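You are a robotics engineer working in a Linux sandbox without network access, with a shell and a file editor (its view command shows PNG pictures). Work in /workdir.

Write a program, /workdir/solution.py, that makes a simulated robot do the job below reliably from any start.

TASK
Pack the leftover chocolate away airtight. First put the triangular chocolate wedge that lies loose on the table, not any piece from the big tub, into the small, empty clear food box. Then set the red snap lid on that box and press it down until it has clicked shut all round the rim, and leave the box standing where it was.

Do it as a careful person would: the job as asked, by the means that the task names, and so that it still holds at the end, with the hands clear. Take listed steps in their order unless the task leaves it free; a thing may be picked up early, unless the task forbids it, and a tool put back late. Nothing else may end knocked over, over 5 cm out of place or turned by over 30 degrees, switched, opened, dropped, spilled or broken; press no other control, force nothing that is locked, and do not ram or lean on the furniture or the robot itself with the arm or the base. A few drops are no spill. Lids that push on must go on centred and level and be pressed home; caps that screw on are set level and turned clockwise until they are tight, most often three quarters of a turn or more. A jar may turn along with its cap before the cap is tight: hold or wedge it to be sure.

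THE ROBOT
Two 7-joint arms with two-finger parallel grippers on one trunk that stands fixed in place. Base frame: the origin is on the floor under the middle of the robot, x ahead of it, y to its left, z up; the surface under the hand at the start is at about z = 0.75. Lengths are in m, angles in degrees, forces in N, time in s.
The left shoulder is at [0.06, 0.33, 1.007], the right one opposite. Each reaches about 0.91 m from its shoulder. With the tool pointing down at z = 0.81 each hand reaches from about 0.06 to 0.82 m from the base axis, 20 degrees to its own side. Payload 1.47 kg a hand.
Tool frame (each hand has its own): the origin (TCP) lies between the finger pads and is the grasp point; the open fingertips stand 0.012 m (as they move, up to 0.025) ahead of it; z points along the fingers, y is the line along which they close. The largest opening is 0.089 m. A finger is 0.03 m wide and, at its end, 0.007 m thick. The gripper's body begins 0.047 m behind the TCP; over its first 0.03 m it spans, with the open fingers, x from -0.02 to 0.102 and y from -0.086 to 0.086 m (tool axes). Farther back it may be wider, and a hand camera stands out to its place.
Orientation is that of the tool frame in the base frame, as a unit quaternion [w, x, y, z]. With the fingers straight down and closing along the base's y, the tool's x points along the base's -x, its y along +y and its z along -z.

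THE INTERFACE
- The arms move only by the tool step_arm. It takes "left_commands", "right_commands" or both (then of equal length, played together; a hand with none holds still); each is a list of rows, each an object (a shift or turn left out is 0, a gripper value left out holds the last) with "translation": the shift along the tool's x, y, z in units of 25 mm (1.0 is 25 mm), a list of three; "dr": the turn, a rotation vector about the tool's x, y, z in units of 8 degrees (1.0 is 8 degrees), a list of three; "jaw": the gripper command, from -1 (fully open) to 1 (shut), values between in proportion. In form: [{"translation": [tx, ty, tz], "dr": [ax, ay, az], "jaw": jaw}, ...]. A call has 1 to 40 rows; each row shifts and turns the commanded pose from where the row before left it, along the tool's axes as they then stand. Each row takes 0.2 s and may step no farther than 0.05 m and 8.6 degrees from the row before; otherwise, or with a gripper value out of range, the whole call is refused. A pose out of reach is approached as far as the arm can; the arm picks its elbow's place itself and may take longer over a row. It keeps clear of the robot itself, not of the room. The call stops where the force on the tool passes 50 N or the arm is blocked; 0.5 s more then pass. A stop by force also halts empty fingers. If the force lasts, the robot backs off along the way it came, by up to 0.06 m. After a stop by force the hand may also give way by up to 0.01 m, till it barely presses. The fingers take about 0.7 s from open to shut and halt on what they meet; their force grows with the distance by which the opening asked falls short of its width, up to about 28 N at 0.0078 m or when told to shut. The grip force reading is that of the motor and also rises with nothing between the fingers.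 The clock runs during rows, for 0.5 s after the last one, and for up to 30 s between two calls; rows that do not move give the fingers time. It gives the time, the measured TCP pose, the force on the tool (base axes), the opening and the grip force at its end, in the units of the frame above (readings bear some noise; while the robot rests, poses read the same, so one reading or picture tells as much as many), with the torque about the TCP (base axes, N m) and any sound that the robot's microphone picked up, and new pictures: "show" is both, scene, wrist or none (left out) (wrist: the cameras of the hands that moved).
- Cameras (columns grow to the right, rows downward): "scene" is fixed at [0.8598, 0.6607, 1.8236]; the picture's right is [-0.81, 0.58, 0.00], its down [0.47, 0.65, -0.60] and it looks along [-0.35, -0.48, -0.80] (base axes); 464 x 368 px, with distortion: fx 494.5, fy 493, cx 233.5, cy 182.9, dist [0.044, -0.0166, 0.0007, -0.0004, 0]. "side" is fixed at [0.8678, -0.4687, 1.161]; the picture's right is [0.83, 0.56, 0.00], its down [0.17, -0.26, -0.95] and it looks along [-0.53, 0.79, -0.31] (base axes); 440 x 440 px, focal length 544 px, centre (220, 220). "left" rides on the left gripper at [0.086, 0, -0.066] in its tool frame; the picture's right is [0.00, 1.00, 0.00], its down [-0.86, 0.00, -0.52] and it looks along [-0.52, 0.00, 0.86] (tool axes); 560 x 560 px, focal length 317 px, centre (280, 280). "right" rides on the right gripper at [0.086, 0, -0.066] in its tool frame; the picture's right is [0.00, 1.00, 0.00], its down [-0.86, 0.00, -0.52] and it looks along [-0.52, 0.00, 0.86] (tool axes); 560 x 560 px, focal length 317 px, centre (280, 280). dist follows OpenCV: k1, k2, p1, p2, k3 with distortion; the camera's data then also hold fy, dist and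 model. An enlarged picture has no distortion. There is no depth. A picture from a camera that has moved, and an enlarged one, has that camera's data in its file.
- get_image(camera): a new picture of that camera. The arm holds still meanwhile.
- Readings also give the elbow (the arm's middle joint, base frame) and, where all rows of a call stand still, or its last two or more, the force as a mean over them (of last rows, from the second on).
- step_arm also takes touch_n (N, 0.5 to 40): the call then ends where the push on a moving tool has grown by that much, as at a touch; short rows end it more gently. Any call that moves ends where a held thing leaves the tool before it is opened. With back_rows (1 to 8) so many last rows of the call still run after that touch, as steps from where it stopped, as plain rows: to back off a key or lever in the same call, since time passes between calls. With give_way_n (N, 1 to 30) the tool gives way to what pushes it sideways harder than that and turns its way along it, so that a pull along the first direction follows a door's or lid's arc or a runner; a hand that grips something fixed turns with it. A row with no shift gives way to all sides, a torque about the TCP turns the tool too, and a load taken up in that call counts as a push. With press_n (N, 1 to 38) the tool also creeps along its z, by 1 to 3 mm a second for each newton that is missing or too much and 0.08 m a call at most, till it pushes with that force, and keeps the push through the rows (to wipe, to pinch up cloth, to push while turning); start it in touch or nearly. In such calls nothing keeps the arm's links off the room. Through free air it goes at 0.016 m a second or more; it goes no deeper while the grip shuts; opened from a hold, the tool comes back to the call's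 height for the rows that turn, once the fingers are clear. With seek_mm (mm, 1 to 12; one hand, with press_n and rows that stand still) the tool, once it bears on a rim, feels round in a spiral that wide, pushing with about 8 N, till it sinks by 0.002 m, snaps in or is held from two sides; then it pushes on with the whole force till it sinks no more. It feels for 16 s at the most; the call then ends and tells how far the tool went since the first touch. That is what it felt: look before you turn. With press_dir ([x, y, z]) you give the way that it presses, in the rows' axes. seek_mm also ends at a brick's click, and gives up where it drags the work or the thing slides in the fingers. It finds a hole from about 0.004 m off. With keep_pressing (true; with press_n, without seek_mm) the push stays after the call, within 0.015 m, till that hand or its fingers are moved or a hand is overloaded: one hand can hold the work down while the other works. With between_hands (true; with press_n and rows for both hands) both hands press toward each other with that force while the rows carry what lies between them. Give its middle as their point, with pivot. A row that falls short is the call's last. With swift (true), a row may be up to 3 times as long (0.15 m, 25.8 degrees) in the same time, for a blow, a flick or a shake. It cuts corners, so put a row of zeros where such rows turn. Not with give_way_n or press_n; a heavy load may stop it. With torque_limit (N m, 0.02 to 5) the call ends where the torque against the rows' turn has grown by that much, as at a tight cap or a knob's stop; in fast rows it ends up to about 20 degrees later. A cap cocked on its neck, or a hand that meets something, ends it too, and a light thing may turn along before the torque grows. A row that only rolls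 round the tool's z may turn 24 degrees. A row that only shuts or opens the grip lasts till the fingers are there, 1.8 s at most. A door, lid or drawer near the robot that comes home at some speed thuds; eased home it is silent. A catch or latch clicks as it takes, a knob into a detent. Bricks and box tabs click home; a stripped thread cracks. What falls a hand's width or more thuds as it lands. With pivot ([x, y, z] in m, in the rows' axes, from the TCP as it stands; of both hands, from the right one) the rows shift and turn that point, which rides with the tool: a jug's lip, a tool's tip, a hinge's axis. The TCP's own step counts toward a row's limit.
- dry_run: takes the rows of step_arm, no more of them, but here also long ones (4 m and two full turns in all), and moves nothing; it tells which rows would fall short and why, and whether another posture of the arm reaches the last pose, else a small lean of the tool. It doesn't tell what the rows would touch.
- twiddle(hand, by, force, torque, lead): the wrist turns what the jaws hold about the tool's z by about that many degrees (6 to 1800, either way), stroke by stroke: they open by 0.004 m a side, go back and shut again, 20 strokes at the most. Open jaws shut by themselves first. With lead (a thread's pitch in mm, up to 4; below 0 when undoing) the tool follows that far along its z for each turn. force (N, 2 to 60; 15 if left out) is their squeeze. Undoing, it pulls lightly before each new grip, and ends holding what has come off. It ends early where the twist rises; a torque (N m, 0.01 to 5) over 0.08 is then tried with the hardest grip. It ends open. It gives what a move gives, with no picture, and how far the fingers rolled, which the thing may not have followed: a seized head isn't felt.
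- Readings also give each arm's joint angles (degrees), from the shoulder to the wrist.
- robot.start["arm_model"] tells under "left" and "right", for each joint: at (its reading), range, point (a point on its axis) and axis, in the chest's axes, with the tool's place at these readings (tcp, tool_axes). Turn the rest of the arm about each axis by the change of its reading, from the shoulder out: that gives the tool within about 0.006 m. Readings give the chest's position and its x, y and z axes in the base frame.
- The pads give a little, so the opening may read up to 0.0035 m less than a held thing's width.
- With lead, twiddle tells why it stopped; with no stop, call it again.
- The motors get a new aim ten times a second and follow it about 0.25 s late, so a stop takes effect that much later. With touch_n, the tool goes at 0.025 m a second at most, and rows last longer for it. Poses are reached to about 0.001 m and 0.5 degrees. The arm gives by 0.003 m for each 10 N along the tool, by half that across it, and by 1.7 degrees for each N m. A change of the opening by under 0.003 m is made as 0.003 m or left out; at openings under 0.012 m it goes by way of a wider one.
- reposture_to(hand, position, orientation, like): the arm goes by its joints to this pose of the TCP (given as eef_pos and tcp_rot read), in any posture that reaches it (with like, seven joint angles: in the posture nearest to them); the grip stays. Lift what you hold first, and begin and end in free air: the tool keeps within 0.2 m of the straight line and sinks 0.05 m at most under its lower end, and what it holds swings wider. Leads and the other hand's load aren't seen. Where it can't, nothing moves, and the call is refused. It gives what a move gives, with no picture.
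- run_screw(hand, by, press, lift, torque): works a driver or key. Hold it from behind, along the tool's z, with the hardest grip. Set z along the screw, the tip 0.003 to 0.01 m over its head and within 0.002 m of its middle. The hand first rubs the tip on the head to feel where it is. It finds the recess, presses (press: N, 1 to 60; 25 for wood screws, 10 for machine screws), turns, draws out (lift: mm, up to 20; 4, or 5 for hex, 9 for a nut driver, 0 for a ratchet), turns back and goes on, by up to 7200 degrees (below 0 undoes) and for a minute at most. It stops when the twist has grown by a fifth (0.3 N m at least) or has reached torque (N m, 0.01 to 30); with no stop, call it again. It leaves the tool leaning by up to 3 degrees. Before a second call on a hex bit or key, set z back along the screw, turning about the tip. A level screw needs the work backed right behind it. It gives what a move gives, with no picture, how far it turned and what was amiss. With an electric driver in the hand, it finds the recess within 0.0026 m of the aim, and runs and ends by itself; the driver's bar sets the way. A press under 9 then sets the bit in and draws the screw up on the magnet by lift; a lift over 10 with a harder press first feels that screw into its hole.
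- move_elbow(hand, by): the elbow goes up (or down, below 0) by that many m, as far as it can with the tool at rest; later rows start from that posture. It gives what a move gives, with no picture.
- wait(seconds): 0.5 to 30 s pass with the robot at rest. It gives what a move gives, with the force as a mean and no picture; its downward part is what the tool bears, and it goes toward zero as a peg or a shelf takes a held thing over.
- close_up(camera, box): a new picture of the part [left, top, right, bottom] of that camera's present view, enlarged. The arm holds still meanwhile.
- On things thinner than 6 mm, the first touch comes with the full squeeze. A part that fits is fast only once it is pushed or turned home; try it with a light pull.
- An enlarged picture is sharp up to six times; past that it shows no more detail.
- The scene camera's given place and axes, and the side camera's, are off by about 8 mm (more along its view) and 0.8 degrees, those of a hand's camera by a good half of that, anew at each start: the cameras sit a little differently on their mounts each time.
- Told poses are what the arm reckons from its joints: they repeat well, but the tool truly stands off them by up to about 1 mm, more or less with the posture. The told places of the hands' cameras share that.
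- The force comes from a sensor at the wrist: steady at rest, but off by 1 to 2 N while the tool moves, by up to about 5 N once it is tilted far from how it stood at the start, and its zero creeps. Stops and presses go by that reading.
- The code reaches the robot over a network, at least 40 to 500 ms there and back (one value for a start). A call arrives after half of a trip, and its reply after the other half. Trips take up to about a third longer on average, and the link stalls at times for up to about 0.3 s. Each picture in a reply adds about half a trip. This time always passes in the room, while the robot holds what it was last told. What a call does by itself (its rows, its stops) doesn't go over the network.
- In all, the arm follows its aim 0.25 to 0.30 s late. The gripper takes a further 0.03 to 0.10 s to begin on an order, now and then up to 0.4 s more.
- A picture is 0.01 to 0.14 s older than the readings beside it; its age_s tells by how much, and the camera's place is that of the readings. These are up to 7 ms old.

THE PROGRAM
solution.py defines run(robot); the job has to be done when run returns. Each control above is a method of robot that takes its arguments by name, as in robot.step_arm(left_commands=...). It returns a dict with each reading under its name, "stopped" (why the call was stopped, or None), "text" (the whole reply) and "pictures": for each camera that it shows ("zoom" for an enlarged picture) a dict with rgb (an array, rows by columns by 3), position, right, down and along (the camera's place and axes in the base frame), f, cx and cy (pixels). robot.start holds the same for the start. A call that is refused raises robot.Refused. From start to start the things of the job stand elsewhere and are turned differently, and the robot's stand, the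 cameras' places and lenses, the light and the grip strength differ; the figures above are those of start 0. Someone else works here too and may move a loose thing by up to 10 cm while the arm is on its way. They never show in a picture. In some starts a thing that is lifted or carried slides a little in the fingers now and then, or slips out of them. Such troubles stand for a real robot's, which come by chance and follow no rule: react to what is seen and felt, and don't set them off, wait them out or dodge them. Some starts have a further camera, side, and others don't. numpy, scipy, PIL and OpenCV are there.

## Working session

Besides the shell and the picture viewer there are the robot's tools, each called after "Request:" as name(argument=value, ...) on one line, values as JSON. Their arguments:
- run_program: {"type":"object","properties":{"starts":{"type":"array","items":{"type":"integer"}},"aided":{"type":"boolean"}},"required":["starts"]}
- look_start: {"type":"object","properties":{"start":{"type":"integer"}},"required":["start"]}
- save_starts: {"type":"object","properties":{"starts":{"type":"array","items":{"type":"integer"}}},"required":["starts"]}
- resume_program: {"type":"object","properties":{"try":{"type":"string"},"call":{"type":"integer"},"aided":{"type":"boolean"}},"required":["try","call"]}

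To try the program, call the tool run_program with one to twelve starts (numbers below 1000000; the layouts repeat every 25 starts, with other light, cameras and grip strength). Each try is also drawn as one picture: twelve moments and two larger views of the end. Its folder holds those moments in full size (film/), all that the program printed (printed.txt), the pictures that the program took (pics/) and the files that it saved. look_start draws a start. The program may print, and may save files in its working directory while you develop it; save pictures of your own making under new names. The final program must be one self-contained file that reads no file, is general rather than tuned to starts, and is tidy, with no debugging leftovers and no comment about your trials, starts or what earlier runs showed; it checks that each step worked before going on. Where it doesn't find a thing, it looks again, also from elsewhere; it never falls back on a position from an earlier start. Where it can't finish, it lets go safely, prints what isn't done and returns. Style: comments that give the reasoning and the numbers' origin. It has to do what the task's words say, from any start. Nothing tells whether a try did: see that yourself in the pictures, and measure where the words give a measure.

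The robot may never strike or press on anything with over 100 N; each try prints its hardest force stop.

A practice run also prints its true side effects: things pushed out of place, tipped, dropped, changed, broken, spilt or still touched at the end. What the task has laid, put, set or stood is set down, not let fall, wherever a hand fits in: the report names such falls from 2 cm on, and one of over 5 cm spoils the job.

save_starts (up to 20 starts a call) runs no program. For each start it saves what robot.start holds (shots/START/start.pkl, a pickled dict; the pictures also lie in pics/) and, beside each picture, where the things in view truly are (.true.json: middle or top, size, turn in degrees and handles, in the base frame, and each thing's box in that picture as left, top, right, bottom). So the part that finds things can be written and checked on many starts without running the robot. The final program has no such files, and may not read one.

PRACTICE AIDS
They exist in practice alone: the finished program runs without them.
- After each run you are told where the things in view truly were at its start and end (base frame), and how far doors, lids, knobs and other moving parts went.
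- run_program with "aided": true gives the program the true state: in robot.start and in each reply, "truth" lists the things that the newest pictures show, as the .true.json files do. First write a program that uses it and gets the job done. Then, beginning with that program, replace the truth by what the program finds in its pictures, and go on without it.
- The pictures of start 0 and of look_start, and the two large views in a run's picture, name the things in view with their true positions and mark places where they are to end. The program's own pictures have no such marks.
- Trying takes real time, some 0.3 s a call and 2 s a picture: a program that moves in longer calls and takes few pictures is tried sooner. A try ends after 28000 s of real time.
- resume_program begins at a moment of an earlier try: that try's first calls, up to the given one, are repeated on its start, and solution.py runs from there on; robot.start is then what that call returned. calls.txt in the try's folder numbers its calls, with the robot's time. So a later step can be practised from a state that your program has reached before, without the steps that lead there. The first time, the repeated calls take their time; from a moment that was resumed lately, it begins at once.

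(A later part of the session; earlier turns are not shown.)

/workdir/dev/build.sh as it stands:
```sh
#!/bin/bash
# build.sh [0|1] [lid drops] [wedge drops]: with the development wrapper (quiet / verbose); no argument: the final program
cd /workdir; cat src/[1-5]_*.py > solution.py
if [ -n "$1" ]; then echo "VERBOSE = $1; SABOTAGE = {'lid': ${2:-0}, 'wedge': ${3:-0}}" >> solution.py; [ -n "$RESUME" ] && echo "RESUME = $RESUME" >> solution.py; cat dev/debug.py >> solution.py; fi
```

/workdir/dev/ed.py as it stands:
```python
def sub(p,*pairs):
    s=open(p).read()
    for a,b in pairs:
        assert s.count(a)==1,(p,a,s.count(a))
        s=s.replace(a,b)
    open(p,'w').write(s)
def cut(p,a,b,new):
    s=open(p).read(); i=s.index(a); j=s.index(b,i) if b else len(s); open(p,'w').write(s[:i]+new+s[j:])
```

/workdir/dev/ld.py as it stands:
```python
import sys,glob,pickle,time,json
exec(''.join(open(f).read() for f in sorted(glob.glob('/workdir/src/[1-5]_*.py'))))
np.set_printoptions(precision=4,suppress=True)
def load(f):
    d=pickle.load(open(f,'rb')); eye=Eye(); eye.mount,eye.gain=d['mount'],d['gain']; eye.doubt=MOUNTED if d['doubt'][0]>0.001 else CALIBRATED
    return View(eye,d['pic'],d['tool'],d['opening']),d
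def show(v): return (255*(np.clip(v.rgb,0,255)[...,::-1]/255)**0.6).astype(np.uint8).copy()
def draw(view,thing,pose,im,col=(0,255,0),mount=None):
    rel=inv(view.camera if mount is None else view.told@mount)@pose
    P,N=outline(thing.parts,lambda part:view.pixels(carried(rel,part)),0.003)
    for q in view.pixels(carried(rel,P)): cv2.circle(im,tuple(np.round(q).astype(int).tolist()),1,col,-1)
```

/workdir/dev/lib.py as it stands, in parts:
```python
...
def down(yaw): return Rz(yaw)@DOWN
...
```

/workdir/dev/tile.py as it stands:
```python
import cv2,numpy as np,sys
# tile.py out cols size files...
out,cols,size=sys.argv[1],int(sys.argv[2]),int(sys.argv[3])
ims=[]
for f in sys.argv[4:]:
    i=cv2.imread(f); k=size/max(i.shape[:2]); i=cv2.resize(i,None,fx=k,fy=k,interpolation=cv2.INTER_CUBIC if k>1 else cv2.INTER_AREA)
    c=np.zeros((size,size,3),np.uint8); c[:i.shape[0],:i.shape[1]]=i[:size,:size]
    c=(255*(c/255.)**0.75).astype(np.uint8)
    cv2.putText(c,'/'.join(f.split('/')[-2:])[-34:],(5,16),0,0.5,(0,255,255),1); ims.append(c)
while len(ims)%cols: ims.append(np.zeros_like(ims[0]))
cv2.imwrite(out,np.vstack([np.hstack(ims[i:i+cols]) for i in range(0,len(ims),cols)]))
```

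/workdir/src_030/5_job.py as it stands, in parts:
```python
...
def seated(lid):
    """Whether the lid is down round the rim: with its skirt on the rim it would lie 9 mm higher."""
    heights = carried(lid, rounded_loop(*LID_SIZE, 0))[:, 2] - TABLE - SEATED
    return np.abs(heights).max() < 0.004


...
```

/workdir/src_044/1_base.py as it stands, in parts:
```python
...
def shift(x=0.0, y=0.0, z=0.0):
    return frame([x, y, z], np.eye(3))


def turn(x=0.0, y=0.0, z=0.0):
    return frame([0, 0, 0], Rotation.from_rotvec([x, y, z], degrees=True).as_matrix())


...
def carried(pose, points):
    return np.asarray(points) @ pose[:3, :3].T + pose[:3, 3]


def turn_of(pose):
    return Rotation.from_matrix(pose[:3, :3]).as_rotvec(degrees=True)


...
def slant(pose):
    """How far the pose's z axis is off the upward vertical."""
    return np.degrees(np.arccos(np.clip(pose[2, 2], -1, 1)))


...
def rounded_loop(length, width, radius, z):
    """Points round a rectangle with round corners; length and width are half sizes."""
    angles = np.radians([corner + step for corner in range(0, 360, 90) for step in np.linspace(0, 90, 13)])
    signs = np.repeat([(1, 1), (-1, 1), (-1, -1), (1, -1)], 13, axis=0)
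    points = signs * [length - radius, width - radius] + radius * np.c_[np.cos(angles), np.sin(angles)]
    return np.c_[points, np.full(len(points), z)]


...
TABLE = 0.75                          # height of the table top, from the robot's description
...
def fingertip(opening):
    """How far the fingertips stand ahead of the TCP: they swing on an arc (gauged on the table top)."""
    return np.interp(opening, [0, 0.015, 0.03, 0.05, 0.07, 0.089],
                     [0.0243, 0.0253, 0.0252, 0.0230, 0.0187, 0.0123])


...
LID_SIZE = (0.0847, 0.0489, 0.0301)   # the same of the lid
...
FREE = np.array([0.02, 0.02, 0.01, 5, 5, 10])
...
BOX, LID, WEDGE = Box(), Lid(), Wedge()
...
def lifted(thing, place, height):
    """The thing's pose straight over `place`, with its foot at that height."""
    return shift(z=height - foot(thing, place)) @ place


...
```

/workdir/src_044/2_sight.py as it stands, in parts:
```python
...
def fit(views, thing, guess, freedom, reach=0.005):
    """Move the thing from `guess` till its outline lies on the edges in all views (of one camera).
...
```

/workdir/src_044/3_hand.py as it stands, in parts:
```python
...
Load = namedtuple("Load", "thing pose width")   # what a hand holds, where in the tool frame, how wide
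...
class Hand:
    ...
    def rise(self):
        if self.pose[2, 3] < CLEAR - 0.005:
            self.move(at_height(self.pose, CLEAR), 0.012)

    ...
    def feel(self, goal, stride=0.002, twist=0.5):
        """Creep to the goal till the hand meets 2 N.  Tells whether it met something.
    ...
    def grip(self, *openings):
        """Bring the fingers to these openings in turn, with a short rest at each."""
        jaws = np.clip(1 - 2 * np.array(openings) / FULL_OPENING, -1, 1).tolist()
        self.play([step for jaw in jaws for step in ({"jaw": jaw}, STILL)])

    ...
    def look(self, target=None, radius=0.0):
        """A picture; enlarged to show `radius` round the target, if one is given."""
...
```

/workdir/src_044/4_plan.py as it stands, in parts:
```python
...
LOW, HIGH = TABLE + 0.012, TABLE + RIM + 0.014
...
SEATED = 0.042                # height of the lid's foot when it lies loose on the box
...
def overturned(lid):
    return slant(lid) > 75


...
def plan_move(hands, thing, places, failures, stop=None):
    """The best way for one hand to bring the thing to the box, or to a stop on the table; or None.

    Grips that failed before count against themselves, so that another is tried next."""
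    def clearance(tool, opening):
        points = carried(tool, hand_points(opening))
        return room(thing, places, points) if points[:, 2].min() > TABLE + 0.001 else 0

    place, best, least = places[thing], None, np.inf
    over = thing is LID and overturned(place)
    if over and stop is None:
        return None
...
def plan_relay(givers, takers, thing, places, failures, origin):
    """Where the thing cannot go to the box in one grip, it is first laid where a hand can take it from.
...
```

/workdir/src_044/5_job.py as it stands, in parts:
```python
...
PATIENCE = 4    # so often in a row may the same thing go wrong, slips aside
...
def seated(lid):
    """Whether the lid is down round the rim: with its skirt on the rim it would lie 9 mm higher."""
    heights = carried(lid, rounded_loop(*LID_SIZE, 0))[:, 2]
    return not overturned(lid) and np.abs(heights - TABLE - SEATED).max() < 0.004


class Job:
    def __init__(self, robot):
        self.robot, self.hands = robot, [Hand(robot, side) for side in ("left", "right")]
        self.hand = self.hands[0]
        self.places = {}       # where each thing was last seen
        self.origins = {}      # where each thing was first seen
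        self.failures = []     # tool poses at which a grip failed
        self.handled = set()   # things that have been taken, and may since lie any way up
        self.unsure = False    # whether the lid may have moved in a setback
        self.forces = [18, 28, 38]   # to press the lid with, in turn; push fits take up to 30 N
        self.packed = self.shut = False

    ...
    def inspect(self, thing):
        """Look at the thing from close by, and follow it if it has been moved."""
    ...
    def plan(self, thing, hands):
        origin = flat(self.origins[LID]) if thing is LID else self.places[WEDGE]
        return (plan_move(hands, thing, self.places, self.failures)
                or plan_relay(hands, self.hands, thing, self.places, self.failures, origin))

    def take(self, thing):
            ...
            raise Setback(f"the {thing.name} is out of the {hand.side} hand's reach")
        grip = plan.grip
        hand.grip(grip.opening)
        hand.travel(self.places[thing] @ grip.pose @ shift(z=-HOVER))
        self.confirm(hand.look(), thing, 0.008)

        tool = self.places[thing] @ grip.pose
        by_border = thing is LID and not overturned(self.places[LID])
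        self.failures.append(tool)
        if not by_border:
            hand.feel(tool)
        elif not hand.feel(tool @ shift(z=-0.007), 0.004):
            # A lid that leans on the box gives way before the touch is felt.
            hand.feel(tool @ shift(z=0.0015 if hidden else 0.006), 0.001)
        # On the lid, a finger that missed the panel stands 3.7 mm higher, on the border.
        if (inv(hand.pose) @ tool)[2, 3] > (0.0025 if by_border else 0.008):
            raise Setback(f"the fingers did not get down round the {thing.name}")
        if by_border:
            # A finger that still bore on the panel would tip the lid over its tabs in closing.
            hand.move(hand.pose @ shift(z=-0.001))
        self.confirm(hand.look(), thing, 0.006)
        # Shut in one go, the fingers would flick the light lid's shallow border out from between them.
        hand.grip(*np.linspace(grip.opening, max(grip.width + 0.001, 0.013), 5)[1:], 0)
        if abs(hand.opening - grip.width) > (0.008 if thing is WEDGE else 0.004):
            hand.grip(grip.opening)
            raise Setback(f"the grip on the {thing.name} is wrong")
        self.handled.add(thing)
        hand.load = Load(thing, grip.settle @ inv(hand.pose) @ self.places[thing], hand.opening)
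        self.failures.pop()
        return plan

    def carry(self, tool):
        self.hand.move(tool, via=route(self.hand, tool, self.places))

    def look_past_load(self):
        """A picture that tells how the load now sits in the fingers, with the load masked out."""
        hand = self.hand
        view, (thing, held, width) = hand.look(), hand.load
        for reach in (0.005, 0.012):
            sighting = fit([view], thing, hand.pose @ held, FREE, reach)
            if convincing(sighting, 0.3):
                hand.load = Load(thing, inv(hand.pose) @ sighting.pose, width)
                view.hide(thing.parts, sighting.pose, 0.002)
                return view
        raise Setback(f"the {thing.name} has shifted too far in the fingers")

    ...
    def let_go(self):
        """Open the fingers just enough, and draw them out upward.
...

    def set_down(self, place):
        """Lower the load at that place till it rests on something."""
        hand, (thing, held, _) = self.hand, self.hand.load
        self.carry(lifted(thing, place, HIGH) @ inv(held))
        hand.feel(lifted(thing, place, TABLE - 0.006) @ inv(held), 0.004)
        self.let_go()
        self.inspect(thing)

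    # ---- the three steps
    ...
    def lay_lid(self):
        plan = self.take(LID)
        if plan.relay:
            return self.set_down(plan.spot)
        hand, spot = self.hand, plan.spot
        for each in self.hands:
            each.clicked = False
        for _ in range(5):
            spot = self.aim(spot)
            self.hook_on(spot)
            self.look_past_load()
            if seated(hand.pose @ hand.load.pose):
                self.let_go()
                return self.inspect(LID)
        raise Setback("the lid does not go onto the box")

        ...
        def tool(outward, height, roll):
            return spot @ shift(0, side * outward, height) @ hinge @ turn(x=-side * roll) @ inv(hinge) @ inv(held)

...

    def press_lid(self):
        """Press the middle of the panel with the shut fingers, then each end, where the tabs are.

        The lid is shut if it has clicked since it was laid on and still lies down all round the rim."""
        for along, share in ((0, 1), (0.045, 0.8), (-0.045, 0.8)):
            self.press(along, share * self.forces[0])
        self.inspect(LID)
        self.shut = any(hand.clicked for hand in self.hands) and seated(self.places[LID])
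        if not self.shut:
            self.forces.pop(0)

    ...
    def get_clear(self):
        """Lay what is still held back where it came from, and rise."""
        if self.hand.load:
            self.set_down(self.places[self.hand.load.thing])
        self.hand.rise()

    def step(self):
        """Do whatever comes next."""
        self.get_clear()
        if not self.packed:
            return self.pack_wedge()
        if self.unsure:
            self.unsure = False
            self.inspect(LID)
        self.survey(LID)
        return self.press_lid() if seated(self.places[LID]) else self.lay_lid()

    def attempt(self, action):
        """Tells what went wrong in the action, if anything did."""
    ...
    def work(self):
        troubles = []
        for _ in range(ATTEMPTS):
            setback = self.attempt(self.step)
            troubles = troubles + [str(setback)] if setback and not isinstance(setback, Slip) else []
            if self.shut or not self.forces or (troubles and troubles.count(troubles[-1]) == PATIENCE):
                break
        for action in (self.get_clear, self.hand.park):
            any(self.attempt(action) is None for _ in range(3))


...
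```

```bash
cd /workdir; ls; ls tries 2>/dev/null | tail -12; d=$(ls -d */044_start11 2>/dev/null); echo $d; tail -n 60 $d/log.txt | cut -c1-200
```

```text
dev
pics
runs
shots
solution.py
src
src_030
src_039
src_044
start0
view
runs/044_start11
     mv 10 d [0.1 0.1 0.2] off [0.3 0.3 0.2] [-0.41 -0.24 -0.08]  at [ 0.5992 -0.1213  0.7989] w 0.012 t 116.0
     mv 27 d [ 49.4 419.1  70.6] off [-1.7  1.5 -3. ] [-0.1   0.11  0.22]  at [0.6486 0.2978 0.8695] w 0.012 t 122.3
 v14 look_past lid seen 0.55 sup 0.97 col 0.99 at [0.6702 0.2408 0.8277] yaw 51.5 tilt 10.1 err [ 0.7 -2.2 -1.2] 0.5 truetilt 10 
 v14 follow box seen 0.20 sup 0.94 col 0.90 at [0.6542 0.2536 0.75  ] yaw 50.2 tilt 0.0 err [-0.8 -1.4  0.5] 0.2 truetilt 0
  SETBACK t=124.1 v14 the lid slipped out of the fingers
     mv 2 d [0.1 0.4 5.6] off [0.1 0.4 0.1] [ 0.05 -0.1   0.01]  at [0.6352 0.3104 0.8801] w 0.0 t 125.4
     mv 11 d [-36.4 -48.2  82.4] off [ 0.4 -0.2  0.1] [-0.23  0.14 -0.06]  at [0.5988 0.2622 0.9625] w 0.0 t 128.4
 v15 locate lid seen 1.00 sup 0.99 col 1.00 at [0.7071 0.2256 0.7769] yaw 57.3 tilt 43.4 err [-0.3 -0.3  0.2] 0.3 truetilt 43
   FELL rel [ 0.013 -0.071] z 0.79 yaw 7 tilt 43 box [0.655, 0.255] 50.0
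take t=128.4 left lid
 plan left cost 7.0 tool tilt 29 at [-0.007  0.053  0.047] relay False
     mv 4 d [ 71.  -37.   19.8] off [0.1 0.5 0.2] [-0.17  0.22  0.28]  at [0.6698 0.2252 0.9823] w 0.0 t 132.4
 v16 locate lid seen 1.00 sup 0.99 col 1.00 at [0.7074 0.2254 0.7766] yaw 57.3 tilt 43.7 err [-0.1 -0.6 -0.2] 0.3 truetilt 43
 plan left cost 7.0 tool tilt 29 at [-0.007  0.053  0.047] relay False
     mv 2 d [-0.1  0.1  0. ] off [0.  0.6 0.2] [-0.2   0.09 -0.2 ]  at [0.6697 0.2253 0.9823] w 0.0281 t 135.7
     mv 16 d [ 34.1 -22.  -93.9] off [-0.2  0.2  0.8] [ 0.11 -0.11 -0.18]  at [0.7038 0.2033 0.8884] w 0.0281 t 139.8
 v17 confirm lid seen 0.87 sup 1.00 col 1.00 at [0.7071 0.2246 0.7767] yaw 57.0 tilt 44.4 err [-0.2 -1.4 -0.2] -0.0 truetilt 43 
     mv 10 d [ -3.9  13.8 -34.8] off [-0.  -0.8  0.6] [ 0.12 -0.23  0.36]  at [0.6999 0.2171 0.8536] w 0.0281 t 143.1
  feel False t=143.1 z 0.8536 short -0.2 F [-0.7, -0.4, 0.2] w 0.0281
     mv 9 d [-1.5  5.7 -8. ] off [-0.3  0.4  0.1] [-0.03  0.09 -0.14]  at [0.6984 0.2228 0.8456] w 0.0281 t 145.8
  feel False t=145.8 z 0.8456 short -0.5 F [-0.7, -0.5, 0.0] w 0.0281
     mv 2 d [ 0.1 -0.1  1.2] off [-0.4  0.7  0.4] [-0.04  0.07 -0.04]  at [0.6985 0.2227 0.8468] w 0.0281 t 147.1
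 v18 confirm lid seen 0.77 sup 0.98 col 0.99 at [0.707  0.2244 0.7761] yaw 57.1 tilt 44.0 err [-0.4 -1.5 -0.7] 0.1 truetilt 43 
     mv 10 d [-0.1  0.  -0.2] off [-0.5  0.7  0.2] [-0.03  0.09 -0.14]  at [0.6984 0.2227 0.8466] w 0.0137 t 150.6
   TRUTH t=150.6 lid [0.718, 0.219, 0.79] -123.0 -> [0.665, 0.245, 0.832] -130.0 tilt 14
     mv 11 d [-72.2  45.2  25.7] off [-1.2  0.1  0.6] [0.05 0.13 0.04]  at [0.6262 0.2679 0.8723] w 0.0137 t 153.8
 v19 look_past lid seen 0.57 sup 0.35 col 0.46 at [0.668  0.2403 0.8307] yaw 50.9 tilt 19.2 err [-1.4 -0.5 16. ] 0.9 truetilt 14 
 v19 look_past lid seen 0.57 sup 0.31 col 0.45 at [0.666  0.2407 0.8328] yaw 50.7 tilt 13.8 err [-2.2 -1.2 18.6] 0.7 truetilt 14 
  SETBACK t=153.8 v19 the lid has shifted too far in the fingers
set_down t=153.8 left
     mv 11 d [ 54.9 -34.   30.9] off [-27.5  17.5 -14.1] [-10.25 -13.06  -1.66]  at [0.6811 0.2339 0.9032] w 0.0137 t 156.8
     mv 4 d [ 0.3 -0.1  0.1] off [-56.5  35.6 -18.9] [-20.65 -26.3   -3.35]  at [0.6814 0.2338 0.9033] w 0.0137 t 157.9
  SETBACK t=157.9 v19 the left hand fell short
set_down t=157.9 left
     mv 4 d [0. 0. 0.] off [-86.   52.9 -13.8] [-31.05 -39.54  -5.03]  at [0.6814 0.2338 0.9033] w 0.0137 t 159.0
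     mv 4 d [0. 0. 0.] off [-113.6   67.4    0.9] [-41.44 -52.78  -6.72]  at [0.6814 0.2338 0.9033] w 0.0137 t 160.0
  SETBACK t=160.0 v19 the left hand fell short
set_down t=160.0 left
     mv 4 d [ 0.  -0.1  0. ] off [-137.2   77.7   23.9] [-51.84 -66.02  -8.41]  at [0.6814 0.2337 0.9033] w 0.0137 t 161.1
     mv 4 d [0. 0. 0.] off [-154.9   82.7   53. ] [-62.24 -79.26 -10.1 ]  at [0.6814 0.2337 0.9033] w 0.0137 t 162.2
  SETBACK t=162.2 v19 the left hand fell short
set_down t=162.2 left
     mv 4 d [0.  0.1 0. ] off [-165.6   81.6   85.7] [-72.64 -92.5  -11.79]  at [0.6814 0.2338 0.9033] w 0.0137 t 163.2
     mv 4 d [0. 0. 0.] off [-168.3   74.3  119.4] [ -83.03 -105.74  -13.47]  at [0.6814 0.2338 0.9033] w 0.0137 t 164.3
  SETBACK t=164.3 v19 the left hand fell short
set_down t=164.3 left
     mv 4 d [0. 0. 0.] off [-163.2   61.   150.8] [ -93.43 -118.98  -15.16]  at [0.6814 0.2338 0.9033] w 0.0137 t 165.3
     mv 4 d [0. 0. 0.] off [-150.9   42.7  177.3] [-103.83 -132.23  -16.85]  at [0.6814 0.2338 0.9033] w 0.0137 t 166.3
  SETBACK t=166.3 v19 the left hand fell short
set_down t=166.3 left
     mv 4 d [ 0.  -0.1  0. ] off [-132.6   20.6  196.6] [107.   136.26  17.37]  at [0.6814 0.2337 0.9033] w 0.0137 t 167.4
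     mv 4 d [0. 0. 0.] off [-110.3   -3.5  206.9] [ 96.6  123.02  15.68]  at [0.6814 0.2337 0.9033] w 0.0137 t 168.5
  SETBACK t=168.5 v19 the left hand fell short
set_down t=168.5 left
     mv 4 d [0. 0. 0.] off [-86.  -28.  207.4] [ 86.21 109.78  13.99]  at [0.6814 0.2337 0.9033] w 0.0137 t 169.6
     mv 4 d [0. 0. 0.] off [-62.1 -50.9 197.9] [75.81 96.54 12.31]  at [0.6814 0.2337 0.9033] w 0.0137 t 170.6
  SETBACK t=170.6 v19 the left hand fell short
     mv 12 d [-165.6  133.2   74.1] off [-291.2   92.3  487.5] [75.97 96.26 12.35]  at [0.5158 0.3669 0.9774] w 0.0137 t 174.0
     mv 2 d [ 0.  -0.1 -0.2] off [-0.2 -0.3 -0.2] [-0.23  0.   -0.23]  at [0.3499 0.4998 1.0498] w 0.0137 t 178.3
end t=178.3 pictures 19 lid [0.344, 0.462, 1.004] -179.0
```

```bash
cd /workdir; cat > /tmp/e.py <<'EOF'
exec(open('dev/ed.py').read())
sub('src/5_job.py',
('''        self.failures = []     # tool poses at which a grip failed
''','''        self.failures = []     # tool poses at which a grip failed
        self.source = None     # the tool pose at which the load was taken
'''),
('''        self.handled.add(thing)
        hand.load = Load(thing, grip.settle @ inv(hand.pose) @ self.places[thing], hand.opening)
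        self.failures.pop()
        return plan
''','''        self.handled.add(thing)
        hand.load = Load(thing, grip.settle @ inv(hand.pose) @ self.places[thing], hand.opening)
        self.source = hand.pose
        if norm(turn_of(grip.settle)) > 1:
            # Friction may keep the lid from swinging square in the pads.
            self.look_past_load()
        self.failures.pop()
        return plan
'''),
('''        """A picture that tells how the load now sits in the fingers, with the load masked out."""
        hand = self.hand
        view, (thing, held, width) = hand.look(), hand.load
        for reach in (0.005, 0.012):
            sighting = fit([view], thing, hand.pose @ held, FREE, reach)
''','''        """A picture that tells how the load now sits in the fingers, with the load masked out.

        It may have slid down the pads, or swung about their tips."""
        hand = self.hand
        view, (thing, held, width) = hand.look(), hand.load
        tips = shift(*carried(inv(held), [0, 0, fingertip(width)]))
        swings = [turn(*angles) for size in (0, 12, 24) for angles in {(size, 0), (-size, 0), (0, size), (0, -size)}]
        for reach, swing in [(0.005, np.eye(4))] + [(0.012, swing) for swing in swings]:
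            sighting = fit([view], thing, hand.pose @ held @ tips @ swing @ inv(tips), FREE, reach)
'''),
('''    def set_down(self, place):
        """Lower the load at that place till it rests on something."""
        hand, (thing, held, _) = self.hand, self.hand.load
        self.carry(lifted(thing, place, HIGH) @ inv(held))
        hand.feel(lifted(thing, place, TABLE - 0.006) @ inv(held), 0.004)
        self.let_go()
        self.inspect(thing)
''','''    def set_down(self, place=None):
        """Lower the load, at that place or else right where it is, till it rests on something."""
        hand, (thing, held, _) = self.hand, self.hand.load
        if place is not None:
            self.carry(lifted(thing, place, HIGH) @ inv(held))
        hand.feel(lifted(thing, hand.pose @ held, TABLE - 0.008) @ inv(held), 0.004)
        self.let_go()
        self.inspect(thing)
'''),
('''        """Lay what is still held back where it came from, and rise."""
        if self.hand.load:
            self.set_down(self.places[self.hand.load.thing])
        self.hand.rise()
''','''        """Lay what is still held back where it came from, and rise.  If that has failed once, the load
        goes straight down."""
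        if self.hand.load:
            source, self.source = self.source, None
            self.set_down(None if source is None else source @ self.hand.load.pose)
        self.hand.rise()
'''),
('''        for action in (self.get_clear, self.hand.park):
            any(self.attempt(action) is None for _ in range(3))
''','''        for _ in range(PATIENCE):
            if not (self.attempt(self.get_clear) or self.attempt(self.hand.park)):
                break
'''))
EOF
python /tmp/e.py; export OMP_NUM_THREADS=1 OPENBLAS_NUM_THREADS=1; cat > /tmp/t.py <<'EOF'
exec(open('dev/ld.py').read())
v,d=load('runs/044_start11/v19.pkl')
held=d['load'][1]; tool=d['tool']; width=d['opening']
tips = shift(*carried(inv(held), [0, 0, fingertip(width)]))
print(d['truth']['lid'])
for size in (0,12,24):
  for a in {(size, 0), (-size, 0), (0, size), (0, -size)}:
    t=time.time(); s=fit([v],LID,tool@held@tips@turn(*a)@inv(tips),FREE,0.012)
    print(a,round(s.seen,2),round(s.support,2),round(s.colour,2),carried(s.pose,[0,0,0.0183]),round(slant(s.pose),1),turn_of(inv(tool@held)@s.pose),round(time.time()-t,2))
EOF
python /tmp/t.py; grep -n . runs/044_start11/calls.txt | sed -n '60,100p' | cut -c1-120
```

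```text
{'name': 'lid', 'centre': [0.665, 0.245, 0.832], 'size': [0.17, 0.098, 0.017], 'yaw': -130.0, 'tilt': 14, 'foot_top_z': [0.813, 0.852]}
(0, 0) 0.57 0.31 0.45 [0.6628 0.2438 0.8506] 13.8 [-3.8621  1.1093  0.5742] 0.02
(0, 12) 0.56 0.35 0.53 [0.6618 0.2457 0.8555] 11.9 [ 8.4638 11.9516 -0.0534] 0.02
(12, 0) 0.61 0.48 0.7 [0.6662 0.2457 0.8391] 11.2 [13.5032 10.724  -0.1576] 0.02
(-12, 0) 0.55 0.37 0.45 [0.6617 0.2449 0.8516] 28.5 [-18.5744  -1.3258   0.5007] 0.02
(0, -12) 0.61 0.33 0.44 [0.6628 0.2429 0.8521] 11.0 [ 3.5512 -9.1834  1.8398] 0.02
(0, 24) 0.63 0.37 0.7 [0.6713 0.2522 0.8356] 28.4 [-2.7879 25.4042  1.8938] 0.02
(0, -24) 0.68 0.24 0.57 [0.6629 0.242  0.8353] 28.7 [ -6.0904 -23.5901  -3.0461] 0.02
(24, 0) 0.63 0.99 0.99 [0.665  0.2441 0.8312] 13.7 [23.6313 -0.2974  0.5169] 0.02
(-24, 0) 0.49 0.48 0.57 [0.658  0.2458 0.8535] 39.4 [-28.8917  -6.7194  -1.6473] 0.02
60:60 145.8 s step_arm
61:61 147.1 s step_arm
62:62 147.3 s get_image
63:63 150.6 s step_arm
64:64 153.8 s step_arm
65:65 154.1 s get_image
66:66 156.8 s step_arm
67:67 157.9 s step_arm
68:68 159.0 s step_arm
69:69 160.0 s step_arm
70:70 161.1 s step_arm
71:71 162.2 s step_arm
72:72 163.2 s step_arm
73:73 164.3 s step_arm
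74:74 165.3 s step_arm
75:75 166.3 s step_arm
76:76 167.4 s step_arm
77:77 168.5 s step_arm
78:78 169.6 s step_arm
79:79 170.6 s step_arm
80:80 174.0 s step_arm
81:81 177.0 s reposture_to
82:82 178.3 s step_arm
```

```bash
cd /workdir; cat > /tmp/e.py <<'EOF'
exec(open('dev/ed.py').read())
sub('src/5_job.py',
('''        swings = [turn(*angles) for size in (0, 12, 24) for angles in {(size, 0), (-size, 0), (0, size), (0, -size)}]
        for reach, swing in [(0.005, np.eye(4))] + [(0.012, swing) for swing in swings]:
            sighting = fit([view], thing, hand.pose @ held @ tips @ swing @ inv(tips), FREE, reach)
''','''        swings = [size * way for size in (8, 16, 24) for way in np.array([(1, 0), (-1, 0), (0, 1), (0, -1)])]
        for reach, swing in [(0.005, (0, 0)), (0.012, (0, 0))] + [(0.012, swing) for swing in swings]:
            sighting = fit([view], thing, hand.pose @ held @ tips @ turn(*swing) @ inv(tips), FREE, reach)
'''))
EOF
python /tmp/e.py; sed -n '48,58p' runs/044_start11/calls.txt; ls shots | tr '\n' ' '; RESUME="(11,(0.62,-0.16))" dev/build.sh 0; grep -m3 -n "locate lid" runs/044_start11/log.txt
```

```text
48 122.3 s step_arm
49 122.6 s get_image
50 124.1 s step_arm
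51 125.4 s step_arm
52 128.4 s step_arm
53 128.7 s get_image
54 132.4 s step_arm
55 132.7 s get_image
56 135.7 s step_arm
57 139.8 s step_arm
58 140.1 s get_image
0 1 10 11 12 13 14 15 16 17 18 19 2 20 21 22 23 24 25 26 27 28 29 3 30 31 32 33 34 35 36 37 38 39 4 5 6 7 8 9 5: v1 locate lid NONE
9: v2 locate lid seen 1.00 sup 1.00 col 1.00 at [ 0.642  -0.1458  0.7521] yaw 90.6 tilt 3.2 err [0.9 3.2 2.3] 0.6 truetilt 0
48: v11 locate lid seen 1.00 sup 1.00 col 1.00 at [ 0.6409 -0.1504  0.7517] yaw 90.1 tilt 0.7 err [-0.3 -0.5  2. ] 0.1 truetilt 0
```

```bash
cd /workdir; RESUME="(11,(0.641,-0.15))" dev/build.sh 0
```

```text
(no output)
```

Request:
resume_program(try="044_start11", call=52, aided=true)

```text
start 11: the program ran to its end; ended at 434 s after 159 calls; force stops 0; side effects: none; picture: runs/045_start11/film.png
truly, at the start (base frame, m): chocolate wedge middle [0.506, 0.294, 0.761], turned -120.0 degrees; food box middle [0.655, 0.255, 0.78], turned 50.0 degrees; lid middle [0.641, -0.15, 0.768], turned -90.0 degrees
truly, at the end (base frame, m): chocolate wedge middle [0.662, 0.241, 0.765], turned -55.0 degrees; food box middle [0.663, 0.254, 0.78], turned 50.0 degrees
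truly, parts that move: gas knob turns from 0 (shut) to 170 (open) degrees: 0 at the start, 0 to 0 on the way, 0 at the end; cartridge lever slides from 0 (shut) to 34 (open) mm: 34 at the start, 34 to 34 on the way, 34 at the end; cartridge cover turns from 0 (shut) to 100 (open) degrees: -0 at the start, -0 to -0 on the way, -0 at the end; kitchen scale tare button slides from 0 (shut) to 2 (open) mm: -0 at the start, -0 to -0 on the way, -0 at the end
  SETBACK t=179.7 v10 the box is no longer in sight or in reach
  SETBACK t=314.7 v24 no hand can bring the lid to the box
  SETBACK t=371.5 v29 no hand can bring the lid to the box
Not done: the wedge is in the box, but the lid is not snapped shut on it.
end t=434.2 pictures 34 lid [0.663, 0.254, 0.809] -130.0
```

```bash
cd /workdir; grep -v " mv " runs/045_start11/log.txt | cut -c1-170
```

```text
 v1 locate lid seen 1.00 sup 0.95 col 0.97 at [0.7062 0.2218 0.7678] yaw 57.4 tilt 43.5 err [-1.2 -4.1 -9. ] 0.4 truetilt 43
take t=131.8 left lid
 v2 locate box seen 1.00 sup 0.71 col 0.68 at [0.6466 0.2515 0.75  ] yaw 50.2 tilt 0.0 err [-8.4 -3.5  0.5] 0.2 truetilt 0
 plan left cost 7.0 tool tilt 29 at [-0.007  0.053  0.047] relay False
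 v3 locate lid seen 0.89 sup 0.99 col 1.00 at [0.7045 0.222  0.768 ] yaw 57.4 tilt 44.0 err [-2.8 -4.  -8.8] 0.4 truetilt 43
 v4 calibrate lid seen 0.79 sup 0.99 col 0.94 at [0.7071 0.2252 0.7735] yaw 57.4 tilt 44.2 err [-0.1 -0.7 -3.3] 0.4 truetilt 43 mount [-4.6 -3.3 -6.4] [-0.36  0.21 -0.02]
 v5 calibrate lid seen 0.79 sup 0.97 col 0.94 at [0.707  0.2249 0.7745] yaw 57.7 tilt 43.9 err [-0.2 -0.9 -2.3] 0.7 truetilt 43 mount [-5.1 -1.9 -7.2] [-0.11  0.37 -0.31]
 v6 locate lid seen 1.00 sup 0.99 col 1.00 at [0.7073 0.2247 0.7746] yaw 57.7 tilt 44.0 err [ 0.  -1.1 -2.3] 0.7 truetilt 43
 plan left cost 7.5 tool tilt 29 at [-0.037  0.053  0.047] relay False
 v7 confirm lid seen 0.90 sup 0.99 col 0.99 at [0.707  0.2262 0.7739] yaw 57.7 tilt 43.3 err [-0.3  0.5 -2.8] 0.7 truetilt 43 
  feel False t=167.4 z 0.8508 short -0.2 F [-0.8, -0.5, 0.1] w 0.0281
  feel False t=170.1 z 0.8434 short 0.1 F [-0.9, -0.5, 0.0] w 0.0281
 v8 confirm lid seen 0.88 sup 0.99 col 0.99 at [0.7073 0.2268 0.774 ] yaw 57.7 tilt 43.3 err [-0.1  1.1 -2.6] 0.7 truetilt 43 
 v9 look_past lid seen 0.70 sup 0.28 col 0.50 at [0.7174 0.2197 0.7812] yaw 57.8 tilt 25.0 err [ 3.9 -3.4  6.8] -0.2 truetilt 41 
 v9 look_past lid seen 0.69 sup 0.31 col 0.48 at [0.7159 0.222  0.7788] yaw 58.1 tilt 28.4 err [ 3.2 -1.7  3.9] 0.1 truetilt 41 
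 v9 look_past lid seen 0.69 sup 0.98 col 0.96 at [0.7097 0.2264 0.7744] yaw 59.0 tilt 40.5 err [-0.2  1.  -2.7] 1.0 truetilt 41 
 v10 look_past lid seen 0.69 sup 0.85 col 0.87 at [0.6755 0.2288 0.8285] yaw 50.9 tilt 10.3 err [ 1.8  0.7 -2.5] 0.9 truetilt 10 
 v10 locate box NONE
 v10 follow box NONE
  SETBACK t=179.7 v10 the box is no longer in sight or in reach
set_down t=179.7 left
  feel True t=190.0 z 0.8423 short 5.2 F [-0.6, -0.6, -0.3] w 0.0139
let_go t=190.0 left
 v11 locate lid seen 0.95 sup 0.99 col 1.00 at [0.7089 0.2254 0.7736] yaw 58.1 tilt 42.8 err [-0.6 -0.2 -2. ] 1.1 truetilt 42
 v12 locate lid seen 0.95 sup 0.99 col 1.00 at [0.7089 0.2252 0.7739] yaw 58.2 tilt 42.9 err [-0.5 -0.4 -1.7] 1.2 truetilt 42
take t=204.0 left lid
 v13 locate box seen 1.00 sup 0.71 col 0.72 at [0.6542 0.2548 0.7499] yaw 50.1 tilt 0.0 err [ 1.2 -1.2  0.4] 0.1 truetilt 0
 plan left cost 7.0 tool tilt 29 at [-0.007  0.053  0.047] relay False
 v14 locate lid seen 0.94 sup 0.99 col 1.00 at [0.7092 0.2252 0.7735] yaw 58.1 tilt 42.8 err [-0.2 -0.3 -2.1] 1.1 truetilt 42
 plan left cost 7.0 tool tilt 29 at [-0.007  0.053  0.047] relay False
 v15 confirm lid seen 0.88 sup 1.00 col 1.00 at [0.7087 0.2264 0.7738] yaw 57.9 tilt 42.9 err [-0.7  0.7 -1.8] 0.9 truetilt 42 
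  feel False t=223.6 z 0.8518 short 1.0 F [-0.6, -0.5, 0.0] w 0.0283
  feel False t=226.5 z 0.8425 short -0.5 F [-0.6, -0.5, -0.1] w 0.0283
 v16 confirm lid seen 0.77 sup 0.98 col 1.00 at [0.7086 0.2263 0.7734] yaw 58.0 tilt 42.8 err [-0.9  0.7 -2.1] 1.0 truetilt 42 
 v17 look_past lid seen 0.60 sup 0.47 col 0.53 at [0.7185 0.2186 0.7852] yaw 62.7 tilt 23.9 err [ 3.8 -2.5 12.9] 3.7 truetilt 40 
 v17 look_past lid seen 0.58 sup 0.32 col 0.51 at [0.7179 0.2177 0.7896] yaw 62.2 tilt 26.3 err [ 3.8 -4.2 17. ] 3.2 truetilt 40 
 v17 look_past lid seen 0.66 sup 0.49 col 0.88 at [0.7138 0.2247 0.7714] yaw 62.5 tilt 32.1 err [ 0.9  1.3 -2.1] 3.5 truetilt 40 
 v17 look_past lid seen 0.60 sup 0.38 col 0.47 at [0.7244 0.2175 0.7835] yaw 60.6 tilt 4.1 err [ 3.6 -2.9 12.8] 1.6 truetilt 40 
 v17 look_past lid seen 0.64 sup 0.29 col 0.72 at [0.7189 0.2216 0.7811] yaw 69.0 tilt 33.4 err [6.9 2.3 7.4] 10.0 truetilt 40 
 v17 look_past lid seen 0.64 sup 0.31 col 0.45 at [0.7224 0.2207 0.7866] yaw 56.7 tilt 22.2 err [ 4.1 -5.2 14.6] -2.3 truetilt 40 
 v17 look_past lid seen 0.65 sup 0.99 col 0.99 at [0.7115 0.2265 0.774 ] yaw 59.7 tilt 40.6 err [-0.5  0.1 -1.1] 0.7 truetilt 40 
 v18 look_past lid seen 0.66 sup 0.99 col 1.00 at [0.6693 0.242  0.8295] yaw 50.6 tilt 9.6 err [-0.1 -0.1 -1.4] 0.6 truetilt 11 
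 v18 follow box seen 0.28 sup 0.89 col 1.00 at [0.6528 0.2549 0.7499] yaw 50.4 tilt 0.0 err [-0.2 -1.1  0.4] 0.4 truetilt 0
  feel False t=241.3 z 0.8482 short -0.1 F [-0.6, -0.5, -0.8] w 0.0137
  feel False t=243.2 z 0.8422 short -0.1 F [-0.6, -0.5, -0.7] w 0.0137
  feel False t=244.7 z 0.8420 short -0.3 F [-0.7, -0.6, -1.0] w 0.0137
  feel False t=247.4 z 0.8426 short 0.0 F [-0.8, -0.6, -0.9] w 0.0137
  feel True t=253.7 z 0.8382 short 2.6 F [-0.5, -0.5, 0.6] w 0.0137
 v19 look_past lid seen 0.66 sup 0.98 col 1.00 at [0.6533 0.255  0.7932] yaw 51.0 tilt 0.5 err [ 0.1  0.  -0.5] 1.0 truetilt 2 
let_go t=253.7 left
 v20 locate lid seen 0.94 sup 1.00 col 1.00 at [0.653  0.2543 0.7905] yaw 50.6 tilt 1.4 err [ 0.4 -0.5 -2.2] 0.6 truetilt 0
press t=263.5 left 0 18
 v21 confirm lid seen 0.85 sup 1.00 col 1.00 at [0.653  0.2546 0.7902] yaw 50.5 tilt 0.8 err [-0.3 -0.3 -2.5] 0.5 truetilt 0 
  feel False t=271.2 z 0.8449 short 0.8 F [-0.5, -0.4, -0.4] w 0.0
  feel True t=275.1 z 0.8394 short 6.3 F [-0.4, -0.5, 0.6] w 0.0
   heard t=277.5 snap
press t=279.4 left 0.045 14.4
 v22 confirm lid seen 0.82 sup 0.99 col 1.00 at [0.6548 0.2545 0.7892] yaw 50.6 tilt 0.8 err [-0.4 -0.3 -1.5] 0.6 truetilt 0 
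  feel False t=286.9 z 0.8438 short -0.2 F [-0.5, -0.5, -0.3] w 0.0
  feel True t=290.9 z 0.8385 short 5.5 F [-0.4, -0.7, 0.2] w 0.0
press t=295.3 left -0.045 14.4
 v23 confirm lid seen 0.89 sup 1.00 col 1.00 at [0.6543 0.2552 0.7892] yaw 50.5 tilt 0.7 err [-0.8  0.4 -1.5] 0.5 truetilt 0 
  feel False t=303.1 z 0.8427 short -0.1 F [-0.6, -0.7, -0.2] w 0.0
  feel True t=306.8 z 0.8383 short 6.5 F [-0.3, -0.7, 0.2] w 0.0
 v24 locate lid seen 0.98 sup 1.00 col 1.00 at [0.6562 0.2542 0.7895] yaw 50.2 tilt 1.3 err [-0.5 -0.7 -1.2] 0.2 truetilt 0
take t=314.7 left lid
  SETBACK t=314.7 v24 no hand can bring the lid to the box
 v25 locate lid seen 1.00 sup 0.99 col 1.00 at [0.6572 0.254  0.7895] yaw 50.2 tilt 0.7 err [ 0.4 -1.  -1.2] 0.2 truetilt 0
press t=318.3 left 0 28
 v26 confirm lid seen 0.85 sup 1.00 col 1.00 at [0.6561 0.2547 0.7892] yaw 50.2 tilt 0.8 err [-1.1 -0.2 -1.5] 0.2 truetilt 0 
  feel False t=327.0 z 0.8435 short 0.4 F [-0.5, -0.6, -0.1] w 0.0
  feel True t=331.0 z 0.8381 short 6.0 F [-0.2, -0.7, 0.4] w 0.0
press t=335.3 left 0.045 22.400000000000002
 v27 confirm lid seen 0.82 sup 0.98 col 1.00 at [0.658  0.2547 0.7891] yaw 50.3 tilt 0.8 err [-0.2 -0.1 -1.6] 0.3 truetilt 0 
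  feel False t=343.5 z 0.8430 short 0.1 F [-0.7, -0.6, -0.3] w 0.0
  feel True t=347.4 z 0.8382 short 6.3 F [-0.5, -0.5, 0.2] w 0.0
press t=351.8 left -0.045 22.400000000000002
 v28 confirm lid seen 0.89 sup 1.00 col 1.00 at [0.6581 0.2551 0.7891] yaw 50.8 tilt 0.7 err [-1.   0.3 -1.6] 0.8 truetilt 0 
  feel False t=359.7 z 0.8421 short -0.6 F [-0.7, -0.3, -0.2] w 0.0
  feel True t=363.7 z 0.8382 short 6.5 F [-0.5, -0.4, 0.1] w 0.0
 v29 locate lid seen 0.98 sup 1.00 col 1.00 at [0.6597 0.2539 0.7894] yaw 50.2 tilt 1.5 err [ 0.1 -1.  -1.3] 1.2 truetilt 0
take t=371.5 left lid
  SETBACK t=371.5 v29 no hand can bring the lid to the box
 v30 locate lid seen 1.00 sup 0.99 col 1.00 at [0.6609 0.2536 0.7894] yaw 50.1 tilt 0.8 err [ 1.1 -1.2 -1.3] 1.1 truetilt 0
press t=375.1 left 0 38
 v31 confirm lid seen 0.85 sup 1.00 col 1.00 at [0.6596 0.2545 0.789 ] yaw 50.2 tilt 0.8 err [-0.6 -0.4 -1.7] 1.2 truetilt 0 
  feel False t=384.0 z 0.8425 short -0.5 F [-0.6, -0.6, -0.2] w 0.0
  feel True t=387.9 z 0.8381 short 6.1 F [-0.7, -0.6, 0.4] w 0.0
press t=392.2 left 0.045 30.400000000000002
 v32 confirm lid seen 0.82 sup 0.97 col 1.00 at [0.6613 0.2543 0.7892] yaw 50.2 tilt 0.8 err [ 0.1 -0.6 -1.5] 1.2 truetilt 0 
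  feel False t=401.4 z 0.8436 short 0.8 F [-0.5, -0.5, -0.4] w 0.0
  feel True t=405.1 z 0.8381 short 6.3 F [-1.1, -0.3, 0.3] w 0.0
press t=409.5 left -0.045 30.400000000000002
 v33 confirm lid seen 0.89 sup 1.00 col 1.00 at [0.6612 0.2548 0.7892] yaw 50.9 tilt 0.8 err [-0.9 -0.  -1.5] 0.9 truetilt 0 
  feel False t=417.6 z 0.8426 short -0.1 F [-0.5, -0.3, -0.4] w 0.0
  feel True t=421.3 z 0.8382 short 6.5 F [-0.9, -0.4, 0.2] w 0.0
 v34 locate lid seen 0.98 sup 0.99 col 1.00 at [0.6624 0.2531 0.7894] yaw 50.4 tilt 1.3 err [-0.2 -0.7 -1.3] 0.4 truetilt 0
end t=434.2 pictures 34 lid [0.663, 0.254, 0.809] -130.0
```

```bash
cd /workdir; python dev/tile.py view/a.png 3 420 runs/045_start11/o09.jpg runs/045_start11/o10.jpg runs/045_start11/o18.jpg
```

```text
(no output)
```

View /workdir/view/a.png

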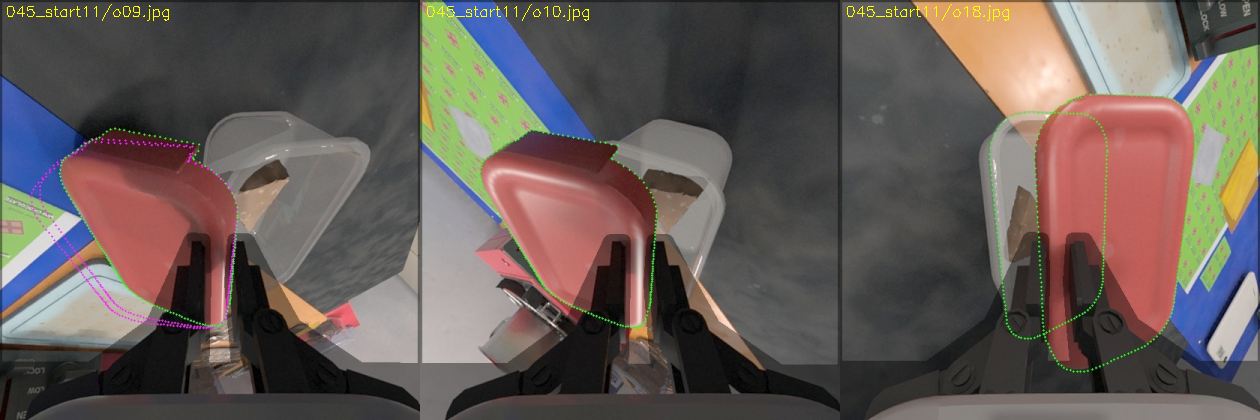

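```bash
cd /workdir; cat > /tmp/e.py <<'EOF'
exec(open('dev/ed.py').read())
sub('src/5_job.py',
('''    heights = carried(lid, rounded_loop(*LID_SIZE, 0))[:, 2]
    return not overturned(lid) and np.abs(heights - TABLE - SEATED).max() < 0.004
''','''    heights = carried(lid, rounded_loop(*LID_SIZE, 0))[:, 2] - TABLE - SEATED
    return not overturned(lid) and -0.009 < heights.min() and heights.max() < 0.0045
'''),
('''        self.failures = []     # tool poses at which a grip failed
''','''        self.tried = []        # tool poses at which a grip has been tried
'''),
('''        return (plan_move(hands, thing, self.places, self.failures)
                or plan_relay(hands, self.hands, thing, self.places, self.failures, origin))
''','''        return (plan_move(hands, thing, self.places, self.tried)
                or plan_relay(hands, self.hands, thing, self.places, self.tried, origin))
'''),
('''        self.failures.append(tool)
''','''        self.tried.append(tool)
'''),
('''            self.look_past_load()
        self.failures.pop()
''','''            self.look_past_load()
'''),
('''        self.shut = any(hand.clicked for hand in self.hands) and seated(self.places[LID])
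''','''        self.shut = self.clicked() and seated(self.places[LID])
'''),
('''    def press_lid(self):
''','''    def clicked(self):
        return any(hand.clicked for hand in self.hands)

    def press_lid(self):
'''),
('''        return self.press_lid() if seated(self.places[LID]) else self.lay_lid()
''','''        # A lid that has clicked is never pulled at again: the box would come up with it.
        return self.press_lid() if self.clicked() or seated(self.places[LID]) else self.lay_lid()
'''),
('''        for each in self.hands:
            each.clicked = False
''',''),
('''        The lid is shut if it has clicked since it was laid on and still lies down all round the rim."""''',
'''        The lid is shut if it has clicked and lies down all round the rim."""'''))
s=open('src/4_plan.py').read()
s=s.replace('failures','tried').replace("for failed in tried if norm(failed - tool)","for earlier in tried if norm(earlier - tool)").replace("Grips that failed before count against themselves, so that another is tried next.","A grip that was tried before has not led anywhere, so another is preferred.")
open('src/4_plan.py','w').write(s)
EOF
python /tmp/e.py; grep -n "failures" src/*.py; dev/build.sh 0
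```

```text
(no output)
```

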